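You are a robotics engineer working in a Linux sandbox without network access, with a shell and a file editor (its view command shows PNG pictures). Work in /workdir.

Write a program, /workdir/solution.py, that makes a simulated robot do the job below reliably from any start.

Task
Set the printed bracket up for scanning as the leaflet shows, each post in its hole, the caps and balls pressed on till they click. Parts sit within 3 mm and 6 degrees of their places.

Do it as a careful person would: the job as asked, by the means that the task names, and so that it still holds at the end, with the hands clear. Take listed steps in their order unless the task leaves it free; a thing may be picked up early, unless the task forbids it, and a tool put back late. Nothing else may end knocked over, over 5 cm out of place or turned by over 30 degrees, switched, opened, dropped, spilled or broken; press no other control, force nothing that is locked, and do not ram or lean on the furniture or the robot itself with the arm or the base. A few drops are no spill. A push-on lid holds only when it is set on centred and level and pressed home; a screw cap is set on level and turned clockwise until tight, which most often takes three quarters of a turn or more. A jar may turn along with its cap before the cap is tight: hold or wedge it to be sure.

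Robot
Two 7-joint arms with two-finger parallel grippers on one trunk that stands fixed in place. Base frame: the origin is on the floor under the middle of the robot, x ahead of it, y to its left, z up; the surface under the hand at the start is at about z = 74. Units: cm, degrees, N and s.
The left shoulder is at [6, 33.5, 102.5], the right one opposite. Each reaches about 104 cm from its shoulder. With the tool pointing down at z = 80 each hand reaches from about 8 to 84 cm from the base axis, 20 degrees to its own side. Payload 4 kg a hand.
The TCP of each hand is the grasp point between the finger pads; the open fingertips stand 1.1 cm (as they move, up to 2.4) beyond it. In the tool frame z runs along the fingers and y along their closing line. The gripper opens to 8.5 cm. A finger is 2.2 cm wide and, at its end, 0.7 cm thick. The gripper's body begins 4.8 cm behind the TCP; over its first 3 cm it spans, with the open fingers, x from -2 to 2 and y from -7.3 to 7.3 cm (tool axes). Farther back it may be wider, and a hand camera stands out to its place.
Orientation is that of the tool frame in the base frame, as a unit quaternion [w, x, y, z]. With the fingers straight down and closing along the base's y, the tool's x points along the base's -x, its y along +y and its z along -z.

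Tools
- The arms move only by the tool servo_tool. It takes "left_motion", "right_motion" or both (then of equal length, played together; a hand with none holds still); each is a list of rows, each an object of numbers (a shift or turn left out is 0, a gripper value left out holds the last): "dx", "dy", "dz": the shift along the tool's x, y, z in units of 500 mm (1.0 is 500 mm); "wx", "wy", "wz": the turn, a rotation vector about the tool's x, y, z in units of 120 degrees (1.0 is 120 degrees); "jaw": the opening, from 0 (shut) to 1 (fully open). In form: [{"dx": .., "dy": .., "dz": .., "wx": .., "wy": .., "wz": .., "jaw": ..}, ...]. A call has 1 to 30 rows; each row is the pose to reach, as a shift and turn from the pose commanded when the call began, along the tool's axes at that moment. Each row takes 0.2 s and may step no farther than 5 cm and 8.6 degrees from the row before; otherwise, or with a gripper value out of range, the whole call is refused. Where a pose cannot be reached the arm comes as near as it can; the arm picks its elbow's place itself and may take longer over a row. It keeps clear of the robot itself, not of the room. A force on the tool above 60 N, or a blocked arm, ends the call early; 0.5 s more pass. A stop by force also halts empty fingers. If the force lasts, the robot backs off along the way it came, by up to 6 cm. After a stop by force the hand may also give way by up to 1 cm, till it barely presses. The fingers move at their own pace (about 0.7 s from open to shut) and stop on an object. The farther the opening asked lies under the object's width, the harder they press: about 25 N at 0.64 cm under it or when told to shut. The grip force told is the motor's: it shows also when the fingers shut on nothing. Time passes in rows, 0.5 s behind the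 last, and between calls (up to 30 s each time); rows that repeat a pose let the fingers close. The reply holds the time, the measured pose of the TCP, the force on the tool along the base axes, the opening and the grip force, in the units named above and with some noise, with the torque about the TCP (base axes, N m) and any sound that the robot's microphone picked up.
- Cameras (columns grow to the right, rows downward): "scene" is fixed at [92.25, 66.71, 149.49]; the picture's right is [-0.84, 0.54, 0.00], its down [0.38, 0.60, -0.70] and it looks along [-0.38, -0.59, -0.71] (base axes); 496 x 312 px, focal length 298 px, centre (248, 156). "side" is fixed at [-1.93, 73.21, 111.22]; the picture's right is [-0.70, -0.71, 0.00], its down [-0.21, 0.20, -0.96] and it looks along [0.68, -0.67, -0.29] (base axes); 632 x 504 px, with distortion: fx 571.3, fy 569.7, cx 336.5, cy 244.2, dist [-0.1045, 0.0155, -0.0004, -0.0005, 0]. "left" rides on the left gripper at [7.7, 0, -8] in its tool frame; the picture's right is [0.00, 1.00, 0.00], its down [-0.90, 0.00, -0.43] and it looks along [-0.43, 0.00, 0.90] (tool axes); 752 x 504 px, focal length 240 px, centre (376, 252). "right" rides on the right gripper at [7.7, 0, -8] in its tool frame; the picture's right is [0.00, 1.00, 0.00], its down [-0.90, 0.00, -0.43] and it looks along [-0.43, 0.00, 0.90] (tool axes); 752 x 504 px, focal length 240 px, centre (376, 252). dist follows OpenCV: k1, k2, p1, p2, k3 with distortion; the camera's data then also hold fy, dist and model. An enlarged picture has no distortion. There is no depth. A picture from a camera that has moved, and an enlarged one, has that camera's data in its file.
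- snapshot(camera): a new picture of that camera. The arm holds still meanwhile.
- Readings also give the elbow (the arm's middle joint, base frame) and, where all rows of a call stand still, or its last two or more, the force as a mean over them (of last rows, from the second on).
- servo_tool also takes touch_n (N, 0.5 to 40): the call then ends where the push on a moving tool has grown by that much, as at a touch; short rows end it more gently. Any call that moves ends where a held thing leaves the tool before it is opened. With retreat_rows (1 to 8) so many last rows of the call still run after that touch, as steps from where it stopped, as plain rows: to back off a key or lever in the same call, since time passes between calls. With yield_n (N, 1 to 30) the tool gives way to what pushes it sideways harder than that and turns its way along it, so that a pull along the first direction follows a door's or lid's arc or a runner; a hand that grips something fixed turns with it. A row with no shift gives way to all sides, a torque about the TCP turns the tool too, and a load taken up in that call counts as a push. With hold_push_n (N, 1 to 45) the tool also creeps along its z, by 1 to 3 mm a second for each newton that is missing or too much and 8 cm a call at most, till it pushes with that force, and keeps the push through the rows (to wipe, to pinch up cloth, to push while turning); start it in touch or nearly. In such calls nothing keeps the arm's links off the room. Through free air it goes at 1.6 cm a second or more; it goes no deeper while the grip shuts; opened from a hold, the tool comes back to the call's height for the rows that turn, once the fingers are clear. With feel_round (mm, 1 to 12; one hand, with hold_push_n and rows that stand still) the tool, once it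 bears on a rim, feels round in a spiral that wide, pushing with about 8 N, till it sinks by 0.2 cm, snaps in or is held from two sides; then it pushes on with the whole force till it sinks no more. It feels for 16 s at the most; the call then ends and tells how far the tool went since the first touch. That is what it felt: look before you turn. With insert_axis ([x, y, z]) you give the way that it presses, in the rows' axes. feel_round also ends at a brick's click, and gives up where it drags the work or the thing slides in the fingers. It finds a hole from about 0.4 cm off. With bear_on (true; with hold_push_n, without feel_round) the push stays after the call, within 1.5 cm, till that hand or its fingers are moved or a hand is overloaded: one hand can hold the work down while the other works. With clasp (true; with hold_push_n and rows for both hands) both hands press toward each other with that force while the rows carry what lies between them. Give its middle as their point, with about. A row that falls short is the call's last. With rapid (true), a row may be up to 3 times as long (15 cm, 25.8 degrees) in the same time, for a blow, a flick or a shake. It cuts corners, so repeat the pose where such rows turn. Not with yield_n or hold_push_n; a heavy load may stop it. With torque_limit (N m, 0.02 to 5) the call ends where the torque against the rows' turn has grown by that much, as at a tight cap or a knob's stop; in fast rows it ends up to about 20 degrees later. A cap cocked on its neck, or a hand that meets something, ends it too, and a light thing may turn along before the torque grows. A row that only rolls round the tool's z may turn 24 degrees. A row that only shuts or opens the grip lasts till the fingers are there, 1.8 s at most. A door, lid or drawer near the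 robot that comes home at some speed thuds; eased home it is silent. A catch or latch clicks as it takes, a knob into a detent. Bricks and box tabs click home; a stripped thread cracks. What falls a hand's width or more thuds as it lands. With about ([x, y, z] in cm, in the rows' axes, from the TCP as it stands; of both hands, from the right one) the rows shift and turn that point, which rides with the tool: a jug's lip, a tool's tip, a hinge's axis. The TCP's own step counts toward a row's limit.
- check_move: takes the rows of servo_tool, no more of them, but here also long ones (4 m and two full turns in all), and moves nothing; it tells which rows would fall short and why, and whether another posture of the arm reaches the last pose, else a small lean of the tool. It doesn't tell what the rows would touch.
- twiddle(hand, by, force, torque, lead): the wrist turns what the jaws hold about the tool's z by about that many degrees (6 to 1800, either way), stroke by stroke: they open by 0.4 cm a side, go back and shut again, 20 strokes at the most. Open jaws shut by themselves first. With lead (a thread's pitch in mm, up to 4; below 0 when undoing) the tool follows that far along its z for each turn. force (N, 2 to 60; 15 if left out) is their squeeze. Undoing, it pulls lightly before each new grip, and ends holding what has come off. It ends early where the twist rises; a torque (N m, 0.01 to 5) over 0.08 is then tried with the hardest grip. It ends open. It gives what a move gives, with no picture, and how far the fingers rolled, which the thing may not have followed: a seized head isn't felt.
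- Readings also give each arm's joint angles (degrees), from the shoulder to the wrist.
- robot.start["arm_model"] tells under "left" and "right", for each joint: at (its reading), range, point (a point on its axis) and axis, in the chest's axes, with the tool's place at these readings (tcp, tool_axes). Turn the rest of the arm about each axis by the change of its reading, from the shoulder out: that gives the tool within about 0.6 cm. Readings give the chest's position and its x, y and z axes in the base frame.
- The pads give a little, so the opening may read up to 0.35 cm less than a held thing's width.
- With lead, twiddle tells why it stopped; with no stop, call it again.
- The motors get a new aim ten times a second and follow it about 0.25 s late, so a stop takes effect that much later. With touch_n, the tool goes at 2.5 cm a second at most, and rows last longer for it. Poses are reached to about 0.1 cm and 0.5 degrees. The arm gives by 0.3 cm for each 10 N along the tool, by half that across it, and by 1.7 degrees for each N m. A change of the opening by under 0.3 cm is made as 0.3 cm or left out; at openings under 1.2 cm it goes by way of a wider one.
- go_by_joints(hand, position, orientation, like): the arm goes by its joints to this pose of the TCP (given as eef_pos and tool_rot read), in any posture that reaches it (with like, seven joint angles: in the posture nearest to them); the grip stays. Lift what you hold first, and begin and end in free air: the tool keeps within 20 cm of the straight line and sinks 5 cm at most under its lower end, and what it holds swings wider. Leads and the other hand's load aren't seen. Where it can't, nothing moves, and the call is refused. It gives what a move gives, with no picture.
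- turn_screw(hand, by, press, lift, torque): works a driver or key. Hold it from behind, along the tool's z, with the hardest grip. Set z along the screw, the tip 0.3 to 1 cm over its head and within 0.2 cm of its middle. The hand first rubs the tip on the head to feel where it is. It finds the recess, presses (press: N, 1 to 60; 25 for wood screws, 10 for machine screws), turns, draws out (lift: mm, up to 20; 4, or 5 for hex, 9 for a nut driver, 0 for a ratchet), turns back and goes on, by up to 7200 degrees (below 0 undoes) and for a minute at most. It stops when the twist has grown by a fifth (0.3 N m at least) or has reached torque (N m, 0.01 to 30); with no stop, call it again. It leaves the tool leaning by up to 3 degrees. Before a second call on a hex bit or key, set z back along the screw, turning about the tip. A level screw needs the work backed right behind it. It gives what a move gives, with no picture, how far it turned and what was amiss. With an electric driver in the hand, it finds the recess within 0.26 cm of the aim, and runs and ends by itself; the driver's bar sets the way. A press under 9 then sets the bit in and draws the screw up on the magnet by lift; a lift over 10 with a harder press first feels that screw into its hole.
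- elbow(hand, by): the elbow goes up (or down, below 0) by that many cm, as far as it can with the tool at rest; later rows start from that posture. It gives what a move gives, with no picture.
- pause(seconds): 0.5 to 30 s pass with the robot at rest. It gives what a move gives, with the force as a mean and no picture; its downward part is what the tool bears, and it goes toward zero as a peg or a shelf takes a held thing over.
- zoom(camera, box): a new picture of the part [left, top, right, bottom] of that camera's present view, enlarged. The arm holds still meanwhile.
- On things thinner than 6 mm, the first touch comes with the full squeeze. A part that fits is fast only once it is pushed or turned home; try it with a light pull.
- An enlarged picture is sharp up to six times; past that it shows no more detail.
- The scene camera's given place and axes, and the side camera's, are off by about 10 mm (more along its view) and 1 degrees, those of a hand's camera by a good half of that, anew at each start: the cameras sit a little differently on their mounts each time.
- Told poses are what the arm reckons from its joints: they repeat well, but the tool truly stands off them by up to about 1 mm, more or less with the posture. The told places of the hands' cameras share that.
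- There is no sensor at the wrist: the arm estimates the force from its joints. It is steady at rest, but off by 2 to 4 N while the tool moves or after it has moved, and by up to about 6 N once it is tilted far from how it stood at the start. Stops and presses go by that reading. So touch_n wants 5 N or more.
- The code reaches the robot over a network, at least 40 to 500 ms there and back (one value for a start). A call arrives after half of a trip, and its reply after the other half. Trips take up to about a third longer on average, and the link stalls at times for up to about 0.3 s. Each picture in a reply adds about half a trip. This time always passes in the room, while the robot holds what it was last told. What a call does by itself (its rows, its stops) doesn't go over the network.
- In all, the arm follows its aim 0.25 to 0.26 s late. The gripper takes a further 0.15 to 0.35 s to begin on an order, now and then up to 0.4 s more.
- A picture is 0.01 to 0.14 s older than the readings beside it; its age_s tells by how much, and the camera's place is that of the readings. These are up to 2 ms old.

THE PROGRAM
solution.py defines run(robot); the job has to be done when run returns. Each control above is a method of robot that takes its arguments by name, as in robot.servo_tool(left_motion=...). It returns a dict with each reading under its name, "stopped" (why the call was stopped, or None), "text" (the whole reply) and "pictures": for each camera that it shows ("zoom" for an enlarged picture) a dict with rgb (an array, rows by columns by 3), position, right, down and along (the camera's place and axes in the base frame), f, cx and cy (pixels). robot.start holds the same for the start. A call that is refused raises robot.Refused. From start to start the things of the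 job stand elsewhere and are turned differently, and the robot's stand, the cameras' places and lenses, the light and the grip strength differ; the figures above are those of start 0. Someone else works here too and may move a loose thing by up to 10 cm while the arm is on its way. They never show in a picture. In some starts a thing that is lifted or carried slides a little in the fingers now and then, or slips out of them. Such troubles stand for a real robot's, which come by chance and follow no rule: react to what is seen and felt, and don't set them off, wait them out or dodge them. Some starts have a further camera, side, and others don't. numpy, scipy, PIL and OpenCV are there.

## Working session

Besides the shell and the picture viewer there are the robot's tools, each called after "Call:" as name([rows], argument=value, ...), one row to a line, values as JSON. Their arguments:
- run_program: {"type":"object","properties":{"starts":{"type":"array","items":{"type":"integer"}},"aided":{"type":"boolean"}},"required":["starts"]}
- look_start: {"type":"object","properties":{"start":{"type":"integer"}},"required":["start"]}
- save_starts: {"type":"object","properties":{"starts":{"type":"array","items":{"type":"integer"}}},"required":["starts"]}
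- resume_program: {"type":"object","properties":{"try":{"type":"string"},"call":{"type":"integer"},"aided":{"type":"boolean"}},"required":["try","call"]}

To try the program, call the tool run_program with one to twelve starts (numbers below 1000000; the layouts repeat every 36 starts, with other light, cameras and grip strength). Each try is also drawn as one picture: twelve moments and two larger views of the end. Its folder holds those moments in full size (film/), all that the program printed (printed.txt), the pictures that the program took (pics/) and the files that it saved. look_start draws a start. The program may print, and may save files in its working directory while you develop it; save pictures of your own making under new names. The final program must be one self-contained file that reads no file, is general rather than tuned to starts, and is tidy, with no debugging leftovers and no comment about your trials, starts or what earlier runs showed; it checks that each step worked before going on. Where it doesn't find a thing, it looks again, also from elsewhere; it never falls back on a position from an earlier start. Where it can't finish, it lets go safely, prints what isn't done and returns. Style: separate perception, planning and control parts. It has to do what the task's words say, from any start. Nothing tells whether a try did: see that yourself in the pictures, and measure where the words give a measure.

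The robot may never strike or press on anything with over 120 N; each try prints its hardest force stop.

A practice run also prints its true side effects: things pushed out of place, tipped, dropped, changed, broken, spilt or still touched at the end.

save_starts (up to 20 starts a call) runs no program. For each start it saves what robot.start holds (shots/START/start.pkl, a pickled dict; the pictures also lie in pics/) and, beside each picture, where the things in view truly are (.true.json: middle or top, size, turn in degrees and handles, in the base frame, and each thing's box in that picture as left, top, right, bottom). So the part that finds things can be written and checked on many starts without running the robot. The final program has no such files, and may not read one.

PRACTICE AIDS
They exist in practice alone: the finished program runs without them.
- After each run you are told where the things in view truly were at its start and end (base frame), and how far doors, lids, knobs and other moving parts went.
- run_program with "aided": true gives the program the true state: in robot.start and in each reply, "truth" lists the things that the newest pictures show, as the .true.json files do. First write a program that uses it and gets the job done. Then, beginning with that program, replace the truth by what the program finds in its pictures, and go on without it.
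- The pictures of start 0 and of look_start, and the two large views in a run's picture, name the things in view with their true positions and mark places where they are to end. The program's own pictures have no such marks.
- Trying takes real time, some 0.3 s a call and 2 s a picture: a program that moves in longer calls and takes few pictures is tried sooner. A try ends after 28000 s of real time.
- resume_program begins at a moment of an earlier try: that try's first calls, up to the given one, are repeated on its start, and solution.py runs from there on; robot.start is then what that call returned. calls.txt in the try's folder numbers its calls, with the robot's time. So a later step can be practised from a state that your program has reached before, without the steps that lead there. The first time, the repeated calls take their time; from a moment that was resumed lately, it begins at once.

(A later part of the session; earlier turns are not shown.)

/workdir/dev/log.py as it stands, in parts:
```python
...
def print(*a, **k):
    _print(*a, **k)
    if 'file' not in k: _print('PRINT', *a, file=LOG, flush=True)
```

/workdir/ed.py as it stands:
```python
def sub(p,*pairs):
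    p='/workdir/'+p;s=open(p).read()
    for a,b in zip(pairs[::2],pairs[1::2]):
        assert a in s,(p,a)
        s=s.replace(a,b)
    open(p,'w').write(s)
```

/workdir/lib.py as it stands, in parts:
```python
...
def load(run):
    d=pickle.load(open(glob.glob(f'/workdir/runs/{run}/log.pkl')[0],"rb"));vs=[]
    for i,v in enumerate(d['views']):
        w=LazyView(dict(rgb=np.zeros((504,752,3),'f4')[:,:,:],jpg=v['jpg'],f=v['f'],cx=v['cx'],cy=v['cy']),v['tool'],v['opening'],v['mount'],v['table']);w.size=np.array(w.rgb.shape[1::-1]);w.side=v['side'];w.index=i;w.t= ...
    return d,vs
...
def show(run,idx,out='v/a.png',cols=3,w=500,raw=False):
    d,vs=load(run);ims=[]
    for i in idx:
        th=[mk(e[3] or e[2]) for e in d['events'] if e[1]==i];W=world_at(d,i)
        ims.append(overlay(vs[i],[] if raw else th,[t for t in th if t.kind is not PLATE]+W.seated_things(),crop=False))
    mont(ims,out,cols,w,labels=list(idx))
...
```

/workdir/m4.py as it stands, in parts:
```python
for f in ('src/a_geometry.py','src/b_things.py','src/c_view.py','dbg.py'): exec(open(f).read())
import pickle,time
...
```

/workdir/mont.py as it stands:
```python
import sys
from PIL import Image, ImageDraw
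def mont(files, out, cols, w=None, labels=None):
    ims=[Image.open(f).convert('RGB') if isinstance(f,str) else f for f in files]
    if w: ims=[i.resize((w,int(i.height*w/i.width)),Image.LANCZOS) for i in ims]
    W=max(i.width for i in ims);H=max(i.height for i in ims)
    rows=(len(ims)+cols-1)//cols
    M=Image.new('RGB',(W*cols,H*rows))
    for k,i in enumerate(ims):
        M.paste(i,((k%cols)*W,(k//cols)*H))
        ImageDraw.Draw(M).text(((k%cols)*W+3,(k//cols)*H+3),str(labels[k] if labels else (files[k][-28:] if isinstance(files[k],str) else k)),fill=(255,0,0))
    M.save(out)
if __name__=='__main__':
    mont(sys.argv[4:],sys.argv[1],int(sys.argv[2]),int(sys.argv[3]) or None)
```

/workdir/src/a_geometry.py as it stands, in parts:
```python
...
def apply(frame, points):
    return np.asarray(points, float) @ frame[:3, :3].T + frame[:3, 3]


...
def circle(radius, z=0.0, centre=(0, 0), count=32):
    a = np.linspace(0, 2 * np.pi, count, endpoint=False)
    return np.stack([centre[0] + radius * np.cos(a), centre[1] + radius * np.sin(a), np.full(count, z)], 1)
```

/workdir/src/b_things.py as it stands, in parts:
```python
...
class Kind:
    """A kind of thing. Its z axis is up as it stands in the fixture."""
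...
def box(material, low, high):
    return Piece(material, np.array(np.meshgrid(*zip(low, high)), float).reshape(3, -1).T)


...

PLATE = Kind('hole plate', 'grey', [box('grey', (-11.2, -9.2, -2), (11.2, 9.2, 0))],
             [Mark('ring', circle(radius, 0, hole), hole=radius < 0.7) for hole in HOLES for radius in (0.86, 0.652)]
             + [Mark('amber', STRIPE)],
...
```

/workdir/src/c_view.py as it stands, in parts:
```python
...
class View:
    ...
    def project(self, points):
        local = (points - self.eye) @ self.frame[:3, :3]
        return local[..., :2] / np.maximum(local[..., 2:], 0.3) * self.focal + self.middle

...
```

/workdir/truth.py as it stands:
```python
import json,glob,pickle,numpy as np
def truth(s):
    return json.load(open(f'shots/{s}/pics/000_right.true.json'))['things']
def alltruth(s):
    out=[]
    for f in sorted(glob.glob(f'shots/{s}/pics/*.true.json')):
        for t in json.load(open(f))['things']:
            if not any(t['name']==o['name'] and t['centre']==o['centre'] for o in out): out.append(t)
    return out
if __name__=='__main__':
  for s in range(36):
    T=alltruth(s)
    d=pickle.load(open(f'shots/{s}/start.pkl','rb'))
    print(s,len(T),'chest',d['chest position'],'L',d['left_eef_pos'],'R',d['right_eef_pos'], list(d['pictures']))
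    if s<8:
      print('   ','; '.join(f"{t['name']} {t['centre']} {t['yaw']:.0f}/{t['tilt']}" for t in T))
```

```bash
cd /workdir && cat dev/log.py dev/full.py lib.py mk.sh lg.sh ed.py tplate.py tref.py; ls runs; nproc; free -g
```

```text
# ---- development only
import pickle, time, traceback, sys
np.set_printoptions(precision=2, suppress=True, linewidth=200)
VIEWS, EVENTS = [], []
T0 = time.time()
LOG = open('log.txt', 'w')
def log(*a):
    print(*a, file=LOG, flush=True)
def wrap_method(cls, name, after):
    old = getattr(cls, name)
    def new(*a, **k):
        r = old(*a, **k); after(r, *a, **k); return r
    setattr(cls, name, new)
def wrap_function(name, after):
    old = globals()[name]
    def new(*a, **k):
        r = old(*a, **k); after(r, *a, **k); return r
    globals()[name] = new
def _v(r, hand, picture):
    r.index = len(VIEWS)
    VIEWS.append(dict(side=hand.side, jpg=cv2.imencode('.jpg', np.asarray(picture['rgb'], 'u1'), [cv2.IMWRITE_JPEG_QUALITY, 99, cv2.IMWRITE_JPEG_SAMPLING_FACTOR, cv2.IMWRITE_JPEG_SAMPLING_FACTOR_444])[1], f=picture['f'], cx=picture['cx'], cy=picture['cy'], tool=r.tool, opening=hand.opening, mount=hand.mount, table=hand.table_colour, t=hand.readings['t'],
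                      world=_w(JOB[0].world) if JOB else None, load=_t(getattr(hand, 'load', None))))
    log(f"  view {r.index} {hand.side[0]} f{picture['f']:.0f}")
JOB = []
def _t(t): return t and (t.kind.name, t.frame.copy())
def _w(w): return [_t(t) for t in w.loose], [SEATS.index(s) for s in w.seated], w.table
wrap_method(Hand, '_view', _v)
def _f(r, hand, poses, opening=None, aim=None, **o):
    g = np.asarray(poses[-1]); e = hand.tool[:3, 3] - g[:3, 3]
    sound = [l for l in r['text'].split('\n') if not any(l.startswith(p) for p in ('t:', 'left', 'right', 'chest'))]
    sound = [l.split(';')[0].replace('the force on the tool changed by as much as was asked', 'TOUCH').replace('(left hand)', '').replace('(right hand)', '') for l in sound]
    o = {k: v for k, v in o.items() if k != 'insert_axis'}
    log(f"    t{r['t']:.0f} {hand.side[0]} n{len(poses)} {o or ''} at{hand.tool[:3, 3]} e{e} r{np.linalg.norm(to_rotvec(g[:3, :3].T @ hand.tool[:3, :3])):.1f} w{hand.opening} g{r[hand.side + '_grip_force']} F{r[hand.side + '_ft_force']}", *sound)
wrap_method(Hand, 'follow', _f)
wrap_method(Hand, '_travel_by_joints', lambda r, hand, goal, opening: log('    BY JOINTS', hand.side, goal[:3, 3], hand.joints))
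def _d(a, b, axes=np.eye(3)):
    return f"{axes.T @ (b.centre - a.centre)} rot{axes.T @ to_rotvec(b.frame[:3, :3] @ a.frame[:3, :3].T)}"
LAST = []
wrap_function('fit', lambda r, *a, **k: LAST.append(r[1]))
def _h(r, held, view):
    EVENTS.append(('hand', view.index, _t(held), _t(r)))
    log('  in hand', held.kind.name, r and _d(held, r, view.tool[:3, :3]), f'sup{LAST[-2]:.2f}/{LAST[-1]:.2f}')
wrap_function('find_in_hand', _h)
def _p(r, world, view, held=()):
    plate = world.plate
    EVENTS.append(('plate', view.index, _t(plate), _t(r)))
    log('  plate', r and _d(plate, r), f'sup{LAST[-1]:.2f}')
wrap_function('find_plate_nearby', _p)
_refind = World.refind
def refind(self, thing, view):
    old = Thing(thing.kind, thing.frame); r = _refind(self, thing, view)
    EVENTS.append(('refind', view.index, _t(old), _t(thing) if r else None))
    log('  refind', thing.kind.name, old.centre, _d(old, thing) if r else 'GONE', f'merit{MERIT[-2]:.2f}/{MERIT[-1]:.2f}')
    return r
World.refind = refind
MERIT = []
wrap_method(World, 'appraise', lambda r, *a: MERIT.append(r[0]))
_search = World.search
def search(self, views, *a, **k):
    old = list(self.loose); _search(self, views, *a, **k)
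    new = [f'{t.kind.name}{t.centre.round(1)}/{t.tilt:.0f}' for t in self.loose if t not in old]
    if new: log('  found', *new, 'missing', [k.name for k in SURROUNDINGS + PARTS if self.missing(k)])
World.search = search
_place = Job.place
def place(self, seat):
    log(f'SEAT {SEATS.index(seat)} {seat.kind.name} real {time.time() - T0:.0f}'); _place(self, seat)
Job.place = place
def dump(job):
    pickle.dump(dict(views=VIEWS, events=EVENTS, mounts={s: h.mount for s, h in job.hands.items()}, world=_w(job.world)), open('log.pkl', 'wb'))
wrap_method(Planner, 'way_to_seat', lambda r, *a: log('  way', r and f"{r.side} cost{r.cost:.1f} tilt{angle_between(r.grasp[:3, 2], -Z):.0f} at{r.grasp[:3, 3]} open{r.opening:.1f} {'' if r.stopover is None else 'STOPOVER'}"))
_print = print
def print(*a, **k):
    _print(*a, **k)
    if 'file' not in k: _print('PRINT', *a, file=LOG, flush=True)
def run(robot):
    job = Job(robot); JOB.append(job)
    try:
        job.work()
    except Exception:
        print(traceback.format_exc())
    print('seated', len(job.world.seated), 'real', round(time.time() - T0))
    dump(job)
import glob,json,pickle,time,sys,os
for f in sorted(glob.glob('/workdir/src/*.py')): exec(compile(open(f).read(),f,'exec'))
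exec(open('/workdir/dbg.py').read())
from truth import alltruth
np.set_printoptions(precision=2,suppress=True,linewidth=200)
def q2R(q): return Rotation.from_quat([q[1],q[2],q[3],q[0]]).as_matrix()
NAMES={'hole plate':PLATE,'rest post':REST_POST,'clamp post':CLAMP_POST,'printed bracket':BRACKET,'clamp strap':STRAP,'long stem':LONG_STEM,'short stem':SHORT_STEM,'target drum':DRUM,'clamp cap':CAP,'reference ball':BALL}
def mid(t): c=t.kind.corners;return apply(t.frame,(c.min(0)+c.max(0))/2)
def compare(world,s,tol=1.):
    out=[];used=[]
    for t in alltruth(s%36):
        c=world.all_of(NAMES[t['name']]);d=[np.linalg.norm(mid(x)-t['centre']) for x in c]
        if not d or min(d)>tol: out.append(f"MISS {t['name']} {t['centre']} {min(d) if d else -1:.1f}")
        else: used.append(min(d))
    return out,used
def draw(view,things,k=1):
    im=np.ascontiguousarray(cv2.resize(view.rgb.astype('u1'),None,fx=k,fy=k))
    for t in things:
        e=visible_edges(t,view,view.hand,spacing=3)
        for p in view.project(apply(t.frame,e.points)): cv2.circle(im,tuple(np.round((p+.5)*k-.5).astype(int)),0,(255,0,255),-1)
    return Image.fromarray(im)
KINDS={k.name:k for k in SURROUNDINGS+PARTS}
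class LazyView(View):
    def __init__(s,p,*a):
        View.__init__(s,p,*a);del s.__dict__['rgb'];s.jpg=p['jpg']
    @property
    def rgb(s): return s.__dict__.get('rgb') if 'rgb' in s.__dict__ else cv2.imdecode(s.jpg,1).astype('f4')
    @rgb.setter
    def rgb(s,v): s.__dict__['rgb']=v
def load(run):
    d=pickle.load(open(glob.glob(f'/workdir/runs/{run}/log.pkl')[0],"rb"));vs=[]
    for i,v in enumerate(d['views']):
        w=LazyView(dict(rgb=np.zeros((504,752,3),'f4')[:,:,:],jpg=v['jpg'],f=v['f'],cx=v['cx'],cy=v['cy']),v['tool'],v['opening'],v['mount'],v['table']);w.size=np.array(w.rgb.shape[1::-1]);w.side=v['side'];w.index=i;w.t=v['t'];vs.append(w)
    return d,vs
def mk(t): return t and Thing(KINDS[t[0]],t[1])
def world_at(d,i):
    l,s,*tb=d['views'][i]['world'];return World([mk(t) for t in l],[SEATS[k] for k in s],*tb)
def show(run,idx,out='v/a.png',cols=3,w=500,raw=False):
    d,vs=load(run);ims=[]
    for i in idx:
        th=[mk(e[3] or e[2]) for e in d['events'] if e[1]==i];W=world_at(d,i)
        ims.append(overlay(vs[i],[] if raw else th,[t for t in th if t.kind is not PLATE]+W.seated_things(),crop=False))
    mont(ims,out,cols,w,labels=list(idx))
def crops(items,out='v/a.png',cols=4,size=300):
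    ims=[];cache={}
    for r,i,*name in items:
        if r not in cache: cache[r]=load(r)
        d,vs=cache[r];v=vs[i]
        for e in d['events']:
            if e[1]==i and e[0]!='plate' and (not name or e[2][0]==name[0]):
                t=mk(e[3] or e[2]);k=max(1,int(60/v.scale(t.centre)))
                im=overlay(v,[t],k=k);im.thumbnail((size,size));s=size/max(im.size);ims.append((im.resize((int(im.width*s),int(im.height*s))),f'{r[-2:]}:{i}'))
    mont([a for a,b in ims],out,cols,labels=[b for a,b in ims])
#!/bin/bash
# mk.sh [dev files...]
cd /workdir; cat src/*.py "$@" > solution.py; python -c "import ast;ast.parse(open('solution.py').read())"
#!/bin/bash
# lg.sh run pattern before after
cut -c1-${W:-185} runs/$1/log.txt | tr '\n' '|' | sed 's/\(view [0-9]* [lr] f[0-9]*\)|/\1/g' | tr '|' '\n' | sed 's/  */ /g; s/\[ /[/g' | grep -m${M:-1} -B$3 -A$4 -E "$2"
def sub(p,*pairs):
    p='/workdir/'+p;s=open(p).read()
    for a,b in zip(pairs[::2],pairs[1::2]):
        assert a in s,(p,a)
        s=s.replace(a,b)
    open(p,'w').write(s)
exec(open('lib.py').read())
rng=np.random.default_rng(0)
for r in sys.argv[1:]:
    d,vs=load(r);ev=[e for e in d['events'] if e[0]=='plate' and e[3]];ref=np.median([e[3][1] for e in ev],0);ref[:3,:3]=Rotation.from_matrix(ref[:3,:3]).as_matrix();out=[[],[]]
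    for e in d['events'][::int(os.environ.get('ST',3))]:
        if e[2][0]!='hole plate': continue
        v=vs[e[1]];W=world_at(d,e[1]);V=d['views'][e[1]];held=[Thing(KINDS[V['load'][0]],v.tool@V['load'][1])] if V['load'] else []
        t0=time.time()
        if e[0]=='refind':
            v.hand+=held;W.plate.frame=ref@nudge([*rng.normal(0,.25,2),0,0,0,rng.normal(0,.5)]);p=W.plate
            M=[];old=World.appraise
            def ap(self,*a):
                x=old(self,*a);M.append(x[0]);return x
            World.appraise=ap;ok=W.refind(p,v);World.appraise=old
            out[0].append(f"{np.linalg.norm((p.centre-ref[:3,3])[:2]):.2f}/{max(M):.2f}".replace('0.','.'))
        else:
            W.plate.frame=ref@nudge([*rng.normal(0,.15,2),0,0,0,rng.normal(0,.3)])
            S=[];old=fit
            def fit(*a,**k):
                x=old(*a,**k);S.append(x[1]);return x
            p=find_plate_nearby(W,v,held);fit=old
            out[1].append(f"{np.linalg.norm((p.centre-ref[:3,3])[:2]) if p else 9:.2f}/{max(S):.2f}".replace('0.','.'))
        v._maps.clear();[v.__dict__.pop(k,None) for k in ('smooth','tints')]
    print(r,'wide',*out[0],'\n   zoom',*out[1],f'{time.time()-t0:.1f}s')
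exec(open('lib.py').read())
import collections
names=[a for a in sys.argv[1:] if a in KINDS];runs=[a for a in sys.argv[1:] if a not in KINDS]
R=collections.defaultdict(list)
for r in runs:
    d,vs=load(r)
    for e in d['events']:
        if e[0]=='plate' or (names and e[2][0] not in names): continue
        v=vs[e[1]];W=world_at(d,e[1]);t=mk(e[2])
        if e[0]=='refind':
            if d['views'][e[1]]['load'] and v.focal<300 and len(v.hand)==1: v.hand.append(Thing(KINDS[d['views'][e[1]]['load'][0]],v.tool@d['views'][e[1]]['load'][1]))
            same=[x for x in W.all_of(t.kind) if np.linalg.norm(x.centre-t.centre)<1]
            if same: t=same[0]
            else: W.loose.append(t)
            M=[];old=World.appraise
            def ap(self,*a):
                x=old(self,*a);M.append(x[0]);return x
            World.appraise=ap;c=t.centre;ok=W.refind(t,v);World.appraise=old
            R[t.kind.name+(' wide' if v.focal<300 else ' zoom')].append(f"{max(M):.2f}"[1:]+('' if e[3] else f'G({r[-2:]}:{e[1]})'))
        else:
            S=[];old=fit
            def fit(*a,**k):
                x=old(*a,**k);S.append(x[1]);return x
            find_in_hand(t,v);fit=old
            R[t.kind.name+' hand'].append(f"{max(S):.2f}"[1:]+('' if e[3] else f'G({r[-2:]}:{e[1]})'))
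        v._maps.clear();[v.__dict__.pop(k,None) for k in ('smooth','tints')]
for k in sorted(R): print(k,*R[k])
003_start0
004_start0
005_start0
006_start0
007_start0
008_start4
008_start8
009_start0
010_start0
010_start1
010_start2
011_start0
011_start1
011_start2
011_start3
011_start4
011_start5
2
               total        used        free      shared  buff/cache   available
Mem:               3           0           3           0           0           3
Swap:              0           0           0
```

```bash
cd /workdir && ST=1 python tplate.py 011_start1; cat dbg.py; grep -n "plate" runs/011_start1/log.txt | cut -c1-150 | head -60
```

```text
011_start1 wide .03/.85 .04/.84 .06/.92 .01/.91 .06/.89 .11/.79 .02/.79 .04/.87 .03/.87 .57/.78 .05/.80 .47/.72 .42/.75 
   zoom .04/.99 .02/.98 .05/.98 .02/.98 .04/.99 .04/.99 .02/.99 .03/.93 .06/.99 .04/.93 .11/.92 .12/.93 .02/.99 .01/.98 .03/.89 .02/.88 .05/.60 .69/.65 .03/.67 .16/.49 .03/.65 .42/.60 .05/.59 .42/.51 0.1s
from PIL import Image
from mont import mont
def overlay(view,things,blockers=(),crop=True,k=1):
    im=cv2.resize((255*(view.rgb/255)**.8).astype('u1'),None,fx=k,fy=k,interpolation=cv2.INTER_CUBIC);allp=[]
    for t in things:
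        e=visible_edges(t,view,[b for b in [*blockers,*view.hand] if b is not t],spacing=5)
        if not len(e.points): continue
        px=view.project(apply(t.frame,e.points));g,w=match_edges(view,e,t.frame,2)
        ok=(w>.3)&(np.abs(g-(px*e.normals).sum(1))<1.3);allp.append(px)
        for p,o in zip(px,ok): cv2.circle(im,tuple(np.round(((p+.5)*k-.5)*16).astype(int)),14,(0,255,0) if o else (255,0,255),-1,cv2.LINE_AA,4)
    if crop and allp:
        p=np.concatenate(allp)*k;a=np.maximum(p.min(0)-25,0).astype(int);b=(p.max(0)+25).astype(int);im=im[a[1]:b[1],a[0]:b[0]]
    return Image.fromarray(np.ascontiguousarray(im))
41:  refind hole plate [65.59 -7.33 76.  ] [-0.05 -0.04 -0.02] rot[0. 0. 0.] merit0.63/0.63
44:  plate [ 0.01 -0.    0.  ] rot[0.01 0.01 0.02] sup0.99
49:  plate [0.02 0.03 0.01] rot[-0.02 -0.02 -0.05] sup0.97
68:  refind hole plate [65.54 -7.37 75.98] [0.04 0.01 0.01] rot[ 0.    0.   -0.02] merit0.61/0.61
71:  plate [0.01 0.01 0.01] rot[0.03 0.01 0.05] sup0.99
76:  plate [-0.02  0.03 -0.  ] rot[0.02 0.02 0.03] sup0.97
96:  refind hole plate [65.58 -7.36 75.99] [ 0.02 -0.01  0.  ] rot[0.   0.   0.14] merit0.62/0.62
99:  plate [-0.02  0.   -0.01] rot[-0.01 -0.01 -0.01] sup0.98
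104:  plate [-0.04 -0.    0.03] rot[-0.   -0.03  0.04] sup0.98
124:  refind hole plate [65.6  -7.37 76.  ] [-0.04  0.02 -0.02] rot[-0.   -0.   -0.21] merit0.67/0.67
127:  plate [-0.01 -0.01 -0.03] rot[0.02 0.01 0.02] sup0.99
132:  plate [ 0.   -0.02 -0.01] rot[-0.01  0.02  0.19] sup0.89
152:  refind hole plate [65.56 -7.35 75.97] [ 0.05 -0.02  0.01] rot[ 0.   -0.    0.26] merit0.61/0.61
155:  plate [-0.  0. -0.] rot[-0.01 -0.01  0.01] sup0.98
160:  plate [-0.02  0.01  0.02] rot[ 0.03 -0.07  0.01] sup0.95
179:  refind hole plate [65.6  -7.37 75.99] [-0.12 -0.07 -0.01] rot[-0.   0.  -0.1] merit0.64/0.64
182:  plate [ 0.01 -0.   -0.01] rot[-0.   -0.   -0.01] sup0.98
187:  plate [-0.01  0.01  0.02] rot[0.04 0.   0.12] sup0.97
207:  refind hole plate [65.48 -7.44 75.97] [0.08 0.11 0.  ] rot[ 0.   -0.   -0.13] merit0.56/0.56
210:  plate [-0.01  0.   -0.01] rot[-0.01  0.02  0.01] sup0.99
215:  plate [-0.01 -0.   -0.01] rot[-0.07 -0.    0.08] sup0.99
234:  refind hole plate [65.56 -7.33 75.97] [-0.05 -0.02 -0.01] rot[-0.   -0.    0.15] merit0.60/0.60
237:  plate [ 0.02 -0.01  0.03] rot[ 0.01  0.   -0.02] sup0.91
258:  refind hole plate [65.51 -7.35 75.96] [0.06 0.02 0.02] rot[-0.   -0.   -0.08] merit0.68/0.68
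261:  plate [ 0.01 -0.01 -0.01] rot[-0.    0.01 -0.06] sup0.83
283:  refind hole plate [65.57 -7.33 75.99] [-0.51  0.3  -0.  ] rot[ 0. -0. -0.] merit0.74/0.74
286:  plate [-0.01 -0.01 -0.  ] rot[ 0.    0.   -0.01] sup0.70
292:  plate [-0.13  0.03  0.  ] rot[0.   0.   0.09] sup0.55
299:  refind hole plate [65.06 -7.03 75.99] [ 0.08 -0.11 -0.  ] rot[-0.   -0.    0.05] merit0.67/0.67
302:  plate [-0.01  0.01 -0.  ] rot[ 0.   -0.   -0.05] sup0.55
308:  plate [-0.21  0.12  0.01] rot[-0.   -0.   -0.09] sup0.60
315:  refind hole plate [65.15 -7.14 75.99] [-0.02 -0.   -0.  ] rot[ 0.    0.   -0.08] merit0.68/0.68
318:  plate [-0.01  0.02  0.  ] rot[ 0.   -0.   -0.05] sup0.61
324:  plate [-0.2   0.13  0.01] rot[-0.   -0.    0.03] sup0.65
331:  refind hole plate [65.13 -7.14 75.99] [ 0.04 -0.    0.  ] rot[-0.    0.    0.05] merit0.70/0.70
334:  plate [-0.    0.02  0.02] rot[-0.   -0.   -0.07] sup0.60
340:  plate [-0.24  0.13  0.01] rot[ 0.    0.   -0.04] sup0.66
```

View /workdir/start0/pics/000_scene.png

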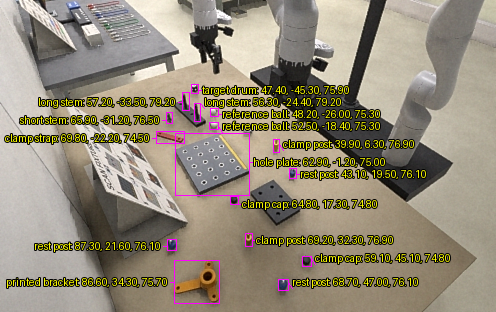

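```bash
cd /workdir && sed -n 250,300p runs/011_start1/log.txt | cut -c1-190; cat > /tmp/x.py <<'E'
exec(open('/workdir/lib.py').read())
d,vs=load('011_start1')
ev=[e for e in d['events'] if e[2][0]=='hole plate']
print([(e[0],e[1]) for e in ev][22:])
idx=[e[1] for e in ev][24:30]
show('011_start1',idx)
E
python /tmp/x.py
```

```text
    t356 r n2  at[79.41 -9.02 82.49] e[0.04 0.   0.07] r0.2 w4.0 g0.1 F[-0.3, -1.3, 0.7]
    t359 r n4 {'touch_n': 8.0} at[79.33 -9.03 76.86] e[-0.04 -0.01 -0.06] r0.3 w4.0 g0.2 F[0.2, 0.3, 1.1]
  view 69 r f1203
  refind cap [79.8  -8.91 74.8 ] [-0.02 -0.01 -0.  ] rot[0. 0. 0.] merit0.61/0.61
    t362 r n4  at[79.33 -9.03 76.85] e[ 0.    0.   -0.01] r0.1 w2.2 g37.6 F[0.2, 0.3, 1.1]
    t363 r n4  at[79.31 -9.01 79.86] e[-0.02  0.02  0.01] r0.0 w2.2 g38.3 F[-0.7, -1.7, 0.8]
    t366 r n13  at[ 67.69 -11.14  85.52] e[ 0.03 -0.05 -0.  ] r0.2 w2.2 g37.9 F[-0.9, -1.1, 1.7]
  view 70 r f240
  refind hole plate [65.51 -7.35 75.96] [0.06 0.02 0.02] rot[-0.   -0.   -0.08] merit0.68/0.68
  view 71 r f864
  in hand cap [-0.03  0.01  0.05] rot[-0.03 -1.36 -0.04] sup0.90/0.90
  plate [ 0.01 -0.01 -0.01] rot[-0.    0.01 -0.06] sup0.83
    t369 r n3  at[ 67.61 -11.06  83.87] e[-0.08  0.02 -0.02] r0.4 w2.2 g37.9 F[-0.2, -0.3, 0.5]
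    t372 r n15 {'touch_n': 14} at[ 67.77 -11.03  82.62] e[0.08 0.05 1.75] r0.4 w2.2 g37.9 F[-1.1, -0.9, 2.0] stopped in row 13 : TOUCH
    t376 r n17 {'touch_n': 36} at[ 68.12 -11.04  82.28] e[0.43 0.04 3.06] r0.7 w2.2 g37.8 F[-2.8, -1.5, 3.5] heard: snap stopped in row 17 : TOUCH
    t378 r n4  at[ 68.15 -11.05  82.26] e[ 0.03 -0.01 -0.02] r0.2 w3.08 g0.1 F[-0.8, -1.0, 0.4]
    t380 r n6  at[ 68.25 -11.05  89.26] e[0.1 0.  0. ] r0.0 w3.08 g0.0 F[0.8, -1.0, 0.9]
  view 72 r f1350
SEAT 9 target drum real 550
  way right cost0.1 tilt0 at[ 66.99 -25.16  77.93] open4.8 
    t384 r n9  at[ 66.97 -25.19  84.92] e[-0.02 -0.03 -0.01] r0.2 w4.8 g0.1 F[-0.5, -0.8, 1.6]
  view 73 r f240
  refind target drum [ 66.99 -25.16  76.  ] [ 0.03  0.02 -0.  ] rot[0. 0. 0.] merit0.86/0.86
  view 74 r f1412
  refind target drum [ 67.02 -25.14  76.  ] [-0.  0. -0.] rot[0. 0. 0.] merit0.88/0.88
    t386 r n2  at[ 66.94 -25.11  83.31] e[-0.08  0.03 -0.12] r0.3 w4.8 g0.1 F[-0.8, -1.6, 1.0]
    t389 r n4 {'touch_n': 8.0} at[ 67.12 -25.19  77.98] e[ 0.1  -0.05  0.05] r0.5 w4.8 g0.0 F[1.6, -0.1, 1.6]
  view 75 r f920
  refind target drum [ 67.02 -25.14  76.  ] [ 0.02 -0.   -0.01] rot[0. 0. 0.] merit0.89/0.89
    t391 r n4  at[ 67.11 -25.2   77.99] e[-0.01 -0.01  0.01] r0.0 w3.0 g37.3 F[1.6, -0.2, 1.6]
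    t393 r n4  at[ 67.1  -25.19  81.02] e[-0.01  0.01  0.03] r0.0 w3.0 g37.9 F[0.9, -0.4, -1.4]
    t396 r n9  at[ 72.8  -14.98  81.96] e[-0.06  0.03 -0.03] r0.3 w3.0 g37.7 F[-0.2, -1.1, 0.1]
  view 76 r f240
  refind hole plate [65.57 -7.33 75.99] [-0.51  0.3  -0.  ] rot[ 0. -0. -0.] merit0.74/0.74
  view 77 r f680
  in hand target drum [-0.03  0.01  0.02] rot[ 0.42 -0.34  0.21] sup0.87/0.86
  plate [-0.01 -0.01 -0.  ] rot[ 0.    0.   -0.01] sup0.70
    t398 r n3  at[ 72.38 -14.69  80.43] e[0.01 0.02 0.11] r0.2 w3.0 g38.5 F[0.5, -1.8, -0.1]
    t400 r n16 {'touch_n': 14} at[ 72.47 -14.7   79.98] e[0.1  0.01 2.75] r0.1 w3.0 g37.7 F[0.2, -1.2, 0.3] stopped in row 9 : TOUCH
    t407 r n3 {'hold_push_n': 14, 'feel_round': 3} at[ 72.85 -14.98  78.8 ] e[ 0.38 -0.28 -1.18] r0.3 w3.0 g37.7 F[0.3, -0.8, 0.3] the right tool went since the first touch: [0.4, -0.32, -1.
  view 78 r f692
  in hand target drum [ 0.01  0.   -0.01] rot[-0.15 -0.02  0.18] sup0.85/0.84
  plate [-0.13  0.03  0.  ] rot[0.   0.   0.09] sup0.55
PRINT target drum: the target drum did not go into its seat
    t410 r n5  at[ 72.89 -14.98  85.76] e[ 0.04  0.   -0.04] r0.1 w3.0 g37.6 F[0.4, -1.4, -0.4]
  view 79 r f240
SEAT 9 target drum real 611
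    t412 r n5  at[ 72.37 -14.78  81.98] e[-0.01 -0.08 -0.03] r0.1 w3.0 g37.6 F[-0.1, -0.8, 2.2]
  view 80 r f240
  refind hole plate [65.06 -7.03 75.99] [ 0.08 -0.11 -0.  ] rot[-0.   -0.    0.05] merit0.67/0.67
  view 81 r f651
[('plate', 65), ('refind', 70), ('plate', 71), ('refind', 76), ('plate', 77), ('plate', 78), ('refind', 80), ('plate', 81), ('plate', 82), ('refind', 84), ('plate', 85), ('plate', 86), ('refind', 88), ('plate', 89), ('plate', 90)]
```

View /workdir/v/a.png

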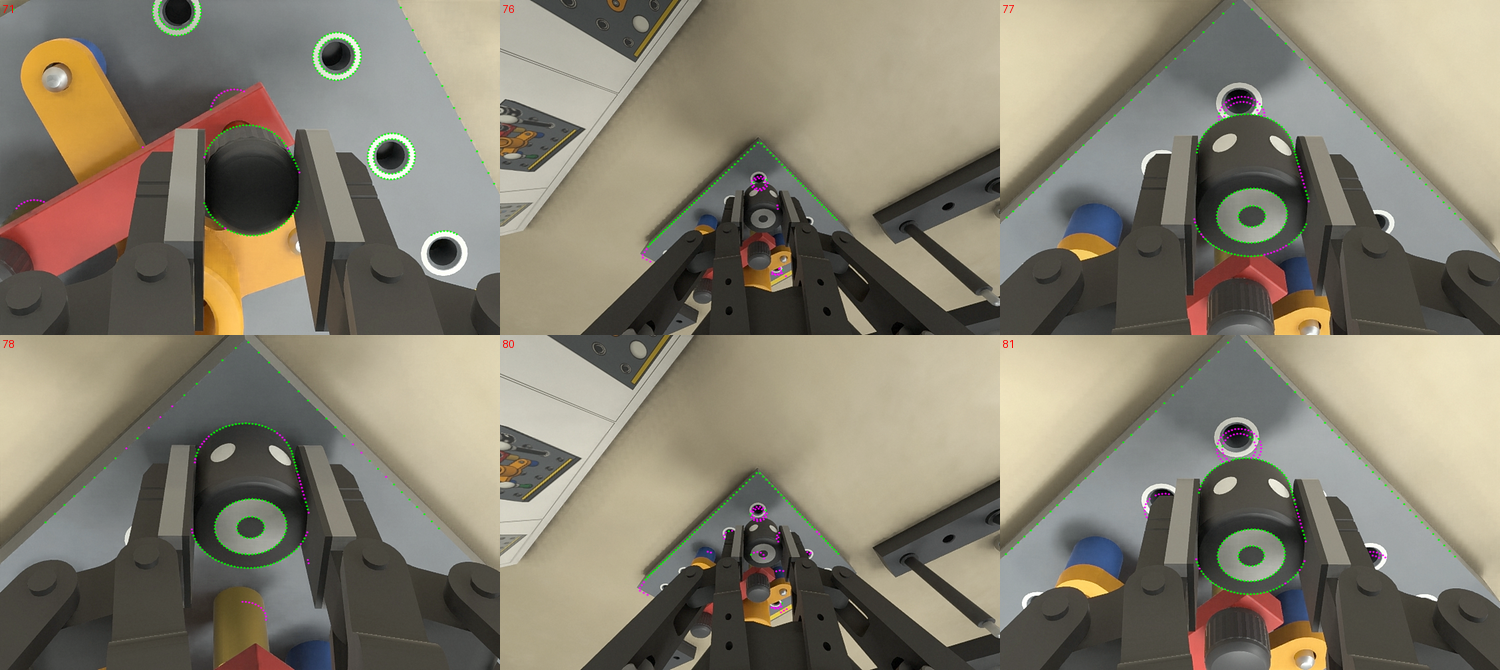

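```bash
cd /workdir && cat > /tmp/x.py <<'E'
exec(open('/workdir/lib.py').read())
d,vs=load('011_start1')
ev=[e for e in d['events'] if e[0]=='plate' and e[3]][:16];ref=np.median([e[3][1] for e in ev],0)
ims=[]
for i in (71,77,81,5):
    v=vs[i]
    im=np.ascontiguousarray((255*(v.rgb/255)**.7).astype('u1'))
    for (hx,hy,z,c) in ((11.2,9.2,0,(255,0,0)),(11.2,9.2,-2,(0,0,255)),(10.9,8.9,0,(0,255,0))):
        P=np.array([(hx,hy,z),(-hx,hy,z),(-hx,-hy,z),(hx,-hy,z),(hx,hy,z)])
        pts=np.concatenate([np.linspace(P[k],P[k+1],30) for k in range(4)])
        for p in v.project(apply(ref,pts)):
            if abs(p).max()<2000: cv2.circle(im,tuple(np.round(p).astype(int)),1,c,-1)
    ims.append(Image.fromarray(im))
mont(ims,'v/a.png',2,752)
E
python /tmp/x.py
```

```text
(no output)
```

View /workdir/v/a.png

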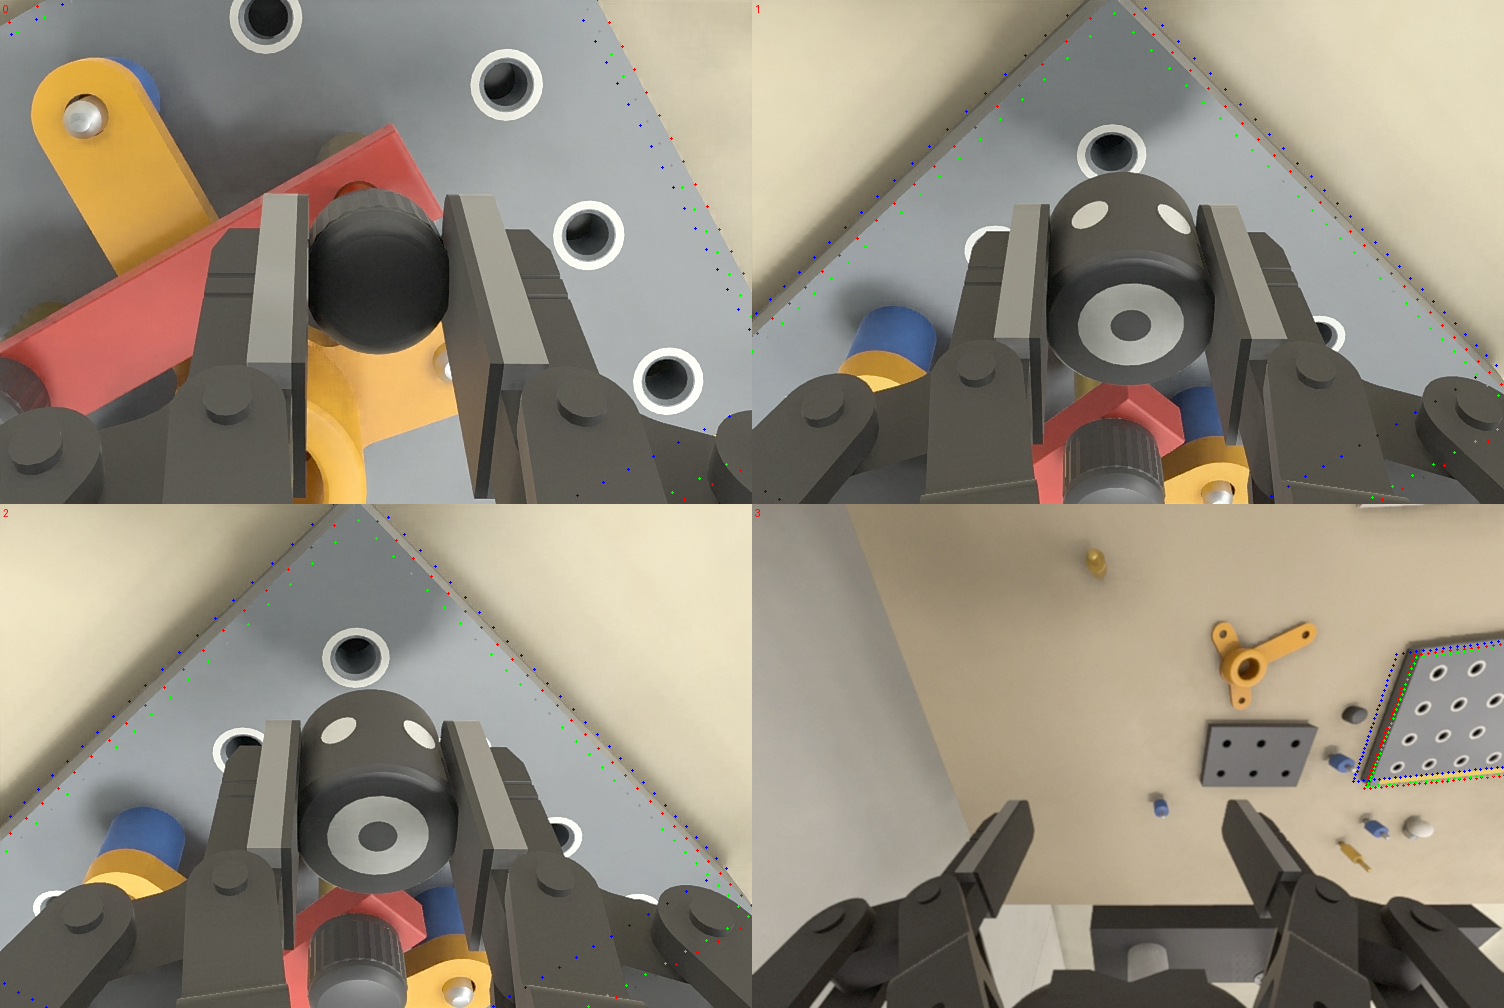

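```bash
cd /workdir && python - <<'E'
from ed import sub
sub('src/b_things.py',"PLATE = Kind('hole plate', 'grey', [box('grey', (-11.2, -9.2, -2), (11.2, 9.2, 0))],",
"PLATE = Kind('hole plate', 'grey',\n             [box('grey', (-11.2, -9.2, -0.05), (11.2, 9.2, 0)), box('any', (-11.2, -9.2, -2), (11.2, 9.2, -0.05))],")
E
(ST=1 python tplate.py 011_start1 011_start0 011_start2 > /tmp/a.txt &  ST=1 python tplate.py 011_start3 011_start4 011_start5 > /tmp/b.txt; wait; cat /tmp/a.txt /tmp/b.txt); cat tsurv.py; grep -n "GONE" runs/01[01]*/log.txt | cut -c1-150
```

```text
011_start1 wide .03/.86 .04/.84 .06/.92 .01/.90 .06/.89 .12/.79 .02/.79 .04/.87 .03/.88 .05/.83 .04/.85 .04/.85 .06/.84 
   zoom .04/.99 .02/.98 .05/.98 .02/.98 .04/.99 .04/.99 .02/.99 .03/.93 .06/.98 .04/.93 .12/.93 .12/.94 .02/.99 .01/.98 .03/.90 .02/.89 .05/.87 .03/.49 .03/.88 .02/.59 .03/.87 .01/.50 .05/.79 .03/.46 0.1s
011_start0 wide .08/.82 .07/.83 .12/.73 .13/.86 .04/.87 .13/.83 .03/.80 .14/.86 .16/.89 .03/.82 .03/.73 .02/.78 .05/.85 .07/.74 .09/.78 .14/.75 .09/.81 
   zoom .08/.99 .07/.97 .07/.99 .07/.97 .11/.96 .16/.96 .11/.98 .16/.89 .05/.96 .04/.90 .11/.98 .14/.98 .02/.99 .01/.93 .15/.70 .12/.86 .03/.96 .04/.96 .05/.96 .03/.97 .02/.87 .04/.89 .04/.95 .03/.87 .09/.85 .08/.89 .11/.73 .10/.91 0.3s
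011_start2 wide .08/.82 .04/.82 .03/.81 .04/.77 .05/.82 .15/.78 .04/.79 .14/.82 .06/.86 .09/.79 .12/.74 .08/.76 .15/.78 .03/.61 
   zoom .08/.97 .07/.97 .02/.91 .04/.97 .01/.90 .04/.95 .05/.91 .02/.93 .04/.92 .05/.85 .15/.87 .16/.86 .04/.99 .11/.98 .15/.80 .05/.86 .09/.98 .11/.91 .12/.98 .09/.98 .07/.98 .09/.96 .15/.91 .18/.86 .03/.88 0.1s
011_start3 wide .05/.84 .02/.81 .09/.83 .07/.83 .09/.87 .07/.80 .07/.79 .06/.81 .07/.81 .09/.76 .10/.82 .08/.83 .10/.83 .08/.76 
   zoom .04/.99 .05/.99 .02/.99 .03/.97 .08/.96 .09/.97 .07/.97 .11/.86 .08/.97 .07/.94 .06/.91 .06/.97 .06/.94 .08/.87 .06/.87 .07/.92 .09/.93 .10/.85 .11/.98 .09/.99 .11/.84 .08/.91 .09/.86 .09/.98 .09/.95 0.1s
011_start4 wide .02/.82 .06/.80 .11/.80 .02/.84 .12/.81 .07/.78 .04/.80 .03/.81 .21/.81 .04/.81 .07/.74 .09/.77 .05/.75 .06/.69 .04/.68 .06/.68 .04/.71 
   zoom .03/.98 .01/.94 .06/.99 .07/.99 .11/.96 .07/.95 .03/.96 .03/.88 .11/.95 .10/.83 .07/.98 .06/.95 .04/.99 .09/.98 .03/.96 .21/.80 .05/.94 .03/.82 .08/.94 .06/.95 .09/.86 .10/.78 .05/.97 .06/.88 .05/.86 .02/.91 .05/.84 .03/.96 0.3s
011_start5 wide .04/.79 .03/.78 .07/.87 .08/.82 .03/.90 .04/.81 .06/.78 .07/.80 .04/.77 .03/.80 .04/.74 .02/.84 .02/.86 .02/.73 .01/.80 .01/.63 .08/.79 
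   zoom .04/.98 .03/.99 .03/.98 .02/.99 .06/.97 .07/.97 .06/.97 .04/.99 .03/.95 .04/.96 .03/.90 .07/.95 .08/.95 .05/.96 .03/.92 .04/.98 .03/.91 .02/.90 .04/.79 .02/.99 .03/.93 .02/.91 .04/.87 .02/.89 .01/.75 .01/.91 .05/.90 .07/.95 0.1s
exec(open('lib.py').read())
def resurvey(r,verbose=True):
    d,vs=load(r);allv=[];s=int(r.split('start')[1])
    for side in SIDES:
        v=[x for x in vs if x.side==side][:6];v=v[1:]+v[:1]
        if len(v)<3: continue
        m,p=calibrate(v,inverse(v[-1].tool)@v[-1].frame);allv+=v
    w=World([p],table=find_table(allv));print(w.table.ravel());old=World.candidates;t0=time.time()
    def c(self,kind,tilt,views):
        f=old(self,kind,tilt,views)
        if verbose: print('  ',kind.name,tilt,[(round(float(m),2),*t.centre[:2].round().astype(int).tolist()) for m,t in sorted(f,key=lambda x:-x[0]) if m>.25])
        return f
    World.candidates=c;w.search(allv);World.candidates=old
    miss,e=compare(w,s);print(r,round(time.time()-t0),'max err',round(max(e),2),miss,[k.name for k in KINDS.values() if w.missing(k)])
    return w,allv
if __name__=='__main__':
    for r in sys.argv[1:]: w,allv=resurvey(r)
    mont([draw(v,w.loose) for v in allv[:3]+allv[6:9]],'v/a.png',3,500)
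runs/010_start0/log.txt:321:  refind cap [62.72  4.56 77.15] GONE merit0.12/0.19
runs/010_start0/log.txt:343:  refind long stem [ 57.16 -33.58  80.  ] GONE merit0.00/0.00
runs/010_start0/log.txt:344:  refind long stem [ 56.28 -24.42  80.  ] GONE merit0.00/0.05
runs/010_start0/log.txt:349:  refind long stem [ 59.11 -31.58  79.4 ] GONE merit0.20/0.19
runs/010_start0/log.txt:354:  refind long stem [ 55.52 -36.18  74.81] GONE merit0.00/0.00
runs/010_start0/log.txt:386:  refind long stem [ 57.36 -33.42  80.  ] GONE merit0.00/0.04
runs/010_start1/log.txt:314:  refind cap [ 30.3  -18.51  75.12] GONE merit0.00/0.00
runs/010_start2/log.txt:314:  refind target drum [48.02  6.96 77.48] GONE merit0.04/0.27
runs/010_start2/log.txt:341:  refind long stem [ 56.45 -15.96  79.99] GONE merit0.22/0.24
runs/010_start2/log.txt:342:  refind long stem [58.05 -6.62 80.  ] GONE merit0.21/0.21
runs/010_start2/log.txt:351:  refind long stem [ 60.6  -14.56  74.81] GONE merit0.00/0.02
runs/010_start2/log.txt:352:  refind long stem [ 56.41 -16.89  81.19] GONE merit0.00/0.05
runs/011_start0/log.txt:332:  refind long stem [ 56.36 -24.49  80.  ] GONE merit0.33/0.13
runs/011_start0/log.txt:366:  refind long stem [ 56.37 -24.45  80.  ] GONE merit0.31/0.32
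runs/011_start0/log.txt:379:  refind long stem [ 56.37 -24.45  80.  ] GONE merit0.34/0.22
runs/011_start0/log.txt:392:  refind long stem [ 56.35 -24.42  80.  ] GONE merit0.32/0.10
runs/011_start0/log.txt:436:  refind ball [ 48.56 -25.92  75.38] GONE merit0.00/0.13
runs/011_start0/log.txt:474:  refind ball [ 52.27 -18.3   75.4 ] GONE merit0.00/0.00
runs/011_start0/log.txt:492:  refind ball [ 52.45 -18.08  75.4 ] GONE merit0.00/0.14
runs/011_start2/log.txt:330:  refind long stem [57.97 -6.81 79.99] GONE merit0.26/0.32
runs/011_start2/log.txt:332:  refind long stem [ 56.51 -15.96  79.99] GONE merit0.29/0.12
runs/011_start2/log.txt:343:  refind long stem [58.17 -6.9  79.99] GONE merit0.35/0.17
runs/011_start2/log.txt:376:  refind long stem [50.46  2.95 74.81] GONE merit0.02/0.00
runs/011_start2/log.txt:449:  refind ball [ 57.62 -27.2   75.39] GONE merit0.23/0.24
runs/011_start2/log.txt:470:  refind ball [ 57.59 -27.21  75.39] GONE merit0.22/0.24
runs/011_start2/log.txt:491:  refind ball [ 57.6  -27.2   75.37] GONE merit0.20/0.21
runs/011_start2/log.txt:512:  refind ball [ 57.62 -27.19  75.4 ] GONE merit0.18/0.19
runs/011_start3/log.txt:337:  refind long stem [ 56.5  -34.35  79.99] GONE merit0.33/0.16
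runs/011_start3/log.txt:439:  refind ball [ 42.64 -46.4   75.4 ] GONE merit0.00/0.15
runs/011_start3/log.txt:454:  refind ball [ 42.65 -46.44  75.4 ] GONE merit0.00/0.14
runs/011_start3/log.txt:469:  refind ball [ 42.63 -46.45  75.4 ] GONE merit0.00/0.13
runs/011_start3/log.txt:484:  refind ball [ 42.66 -46.44  75.4 ] GONE merit0.00/0.12
runs/011_start5/log.txt:490:  refind ball [ 73.68 -25.76  75.38] GONE merit0.31/0.18
runs/011_start5/log.txt:529:  refind ball [ 98.67 -39.53  75.4 ] GONE merit0.00/0.00
runs/011_start5/log.txt:545:  refind ball [34.68 16.89 75.36] GONE merit0.16/0.22
runs/011_start5/log.txt:560:  refind ball [34.71 16.89 75.36] GONE merit0.15/0.23
runs/011_start5/log.txt:575:  refind ball [34.71 16.9  75.36] GONE merit0.15/0.24
```

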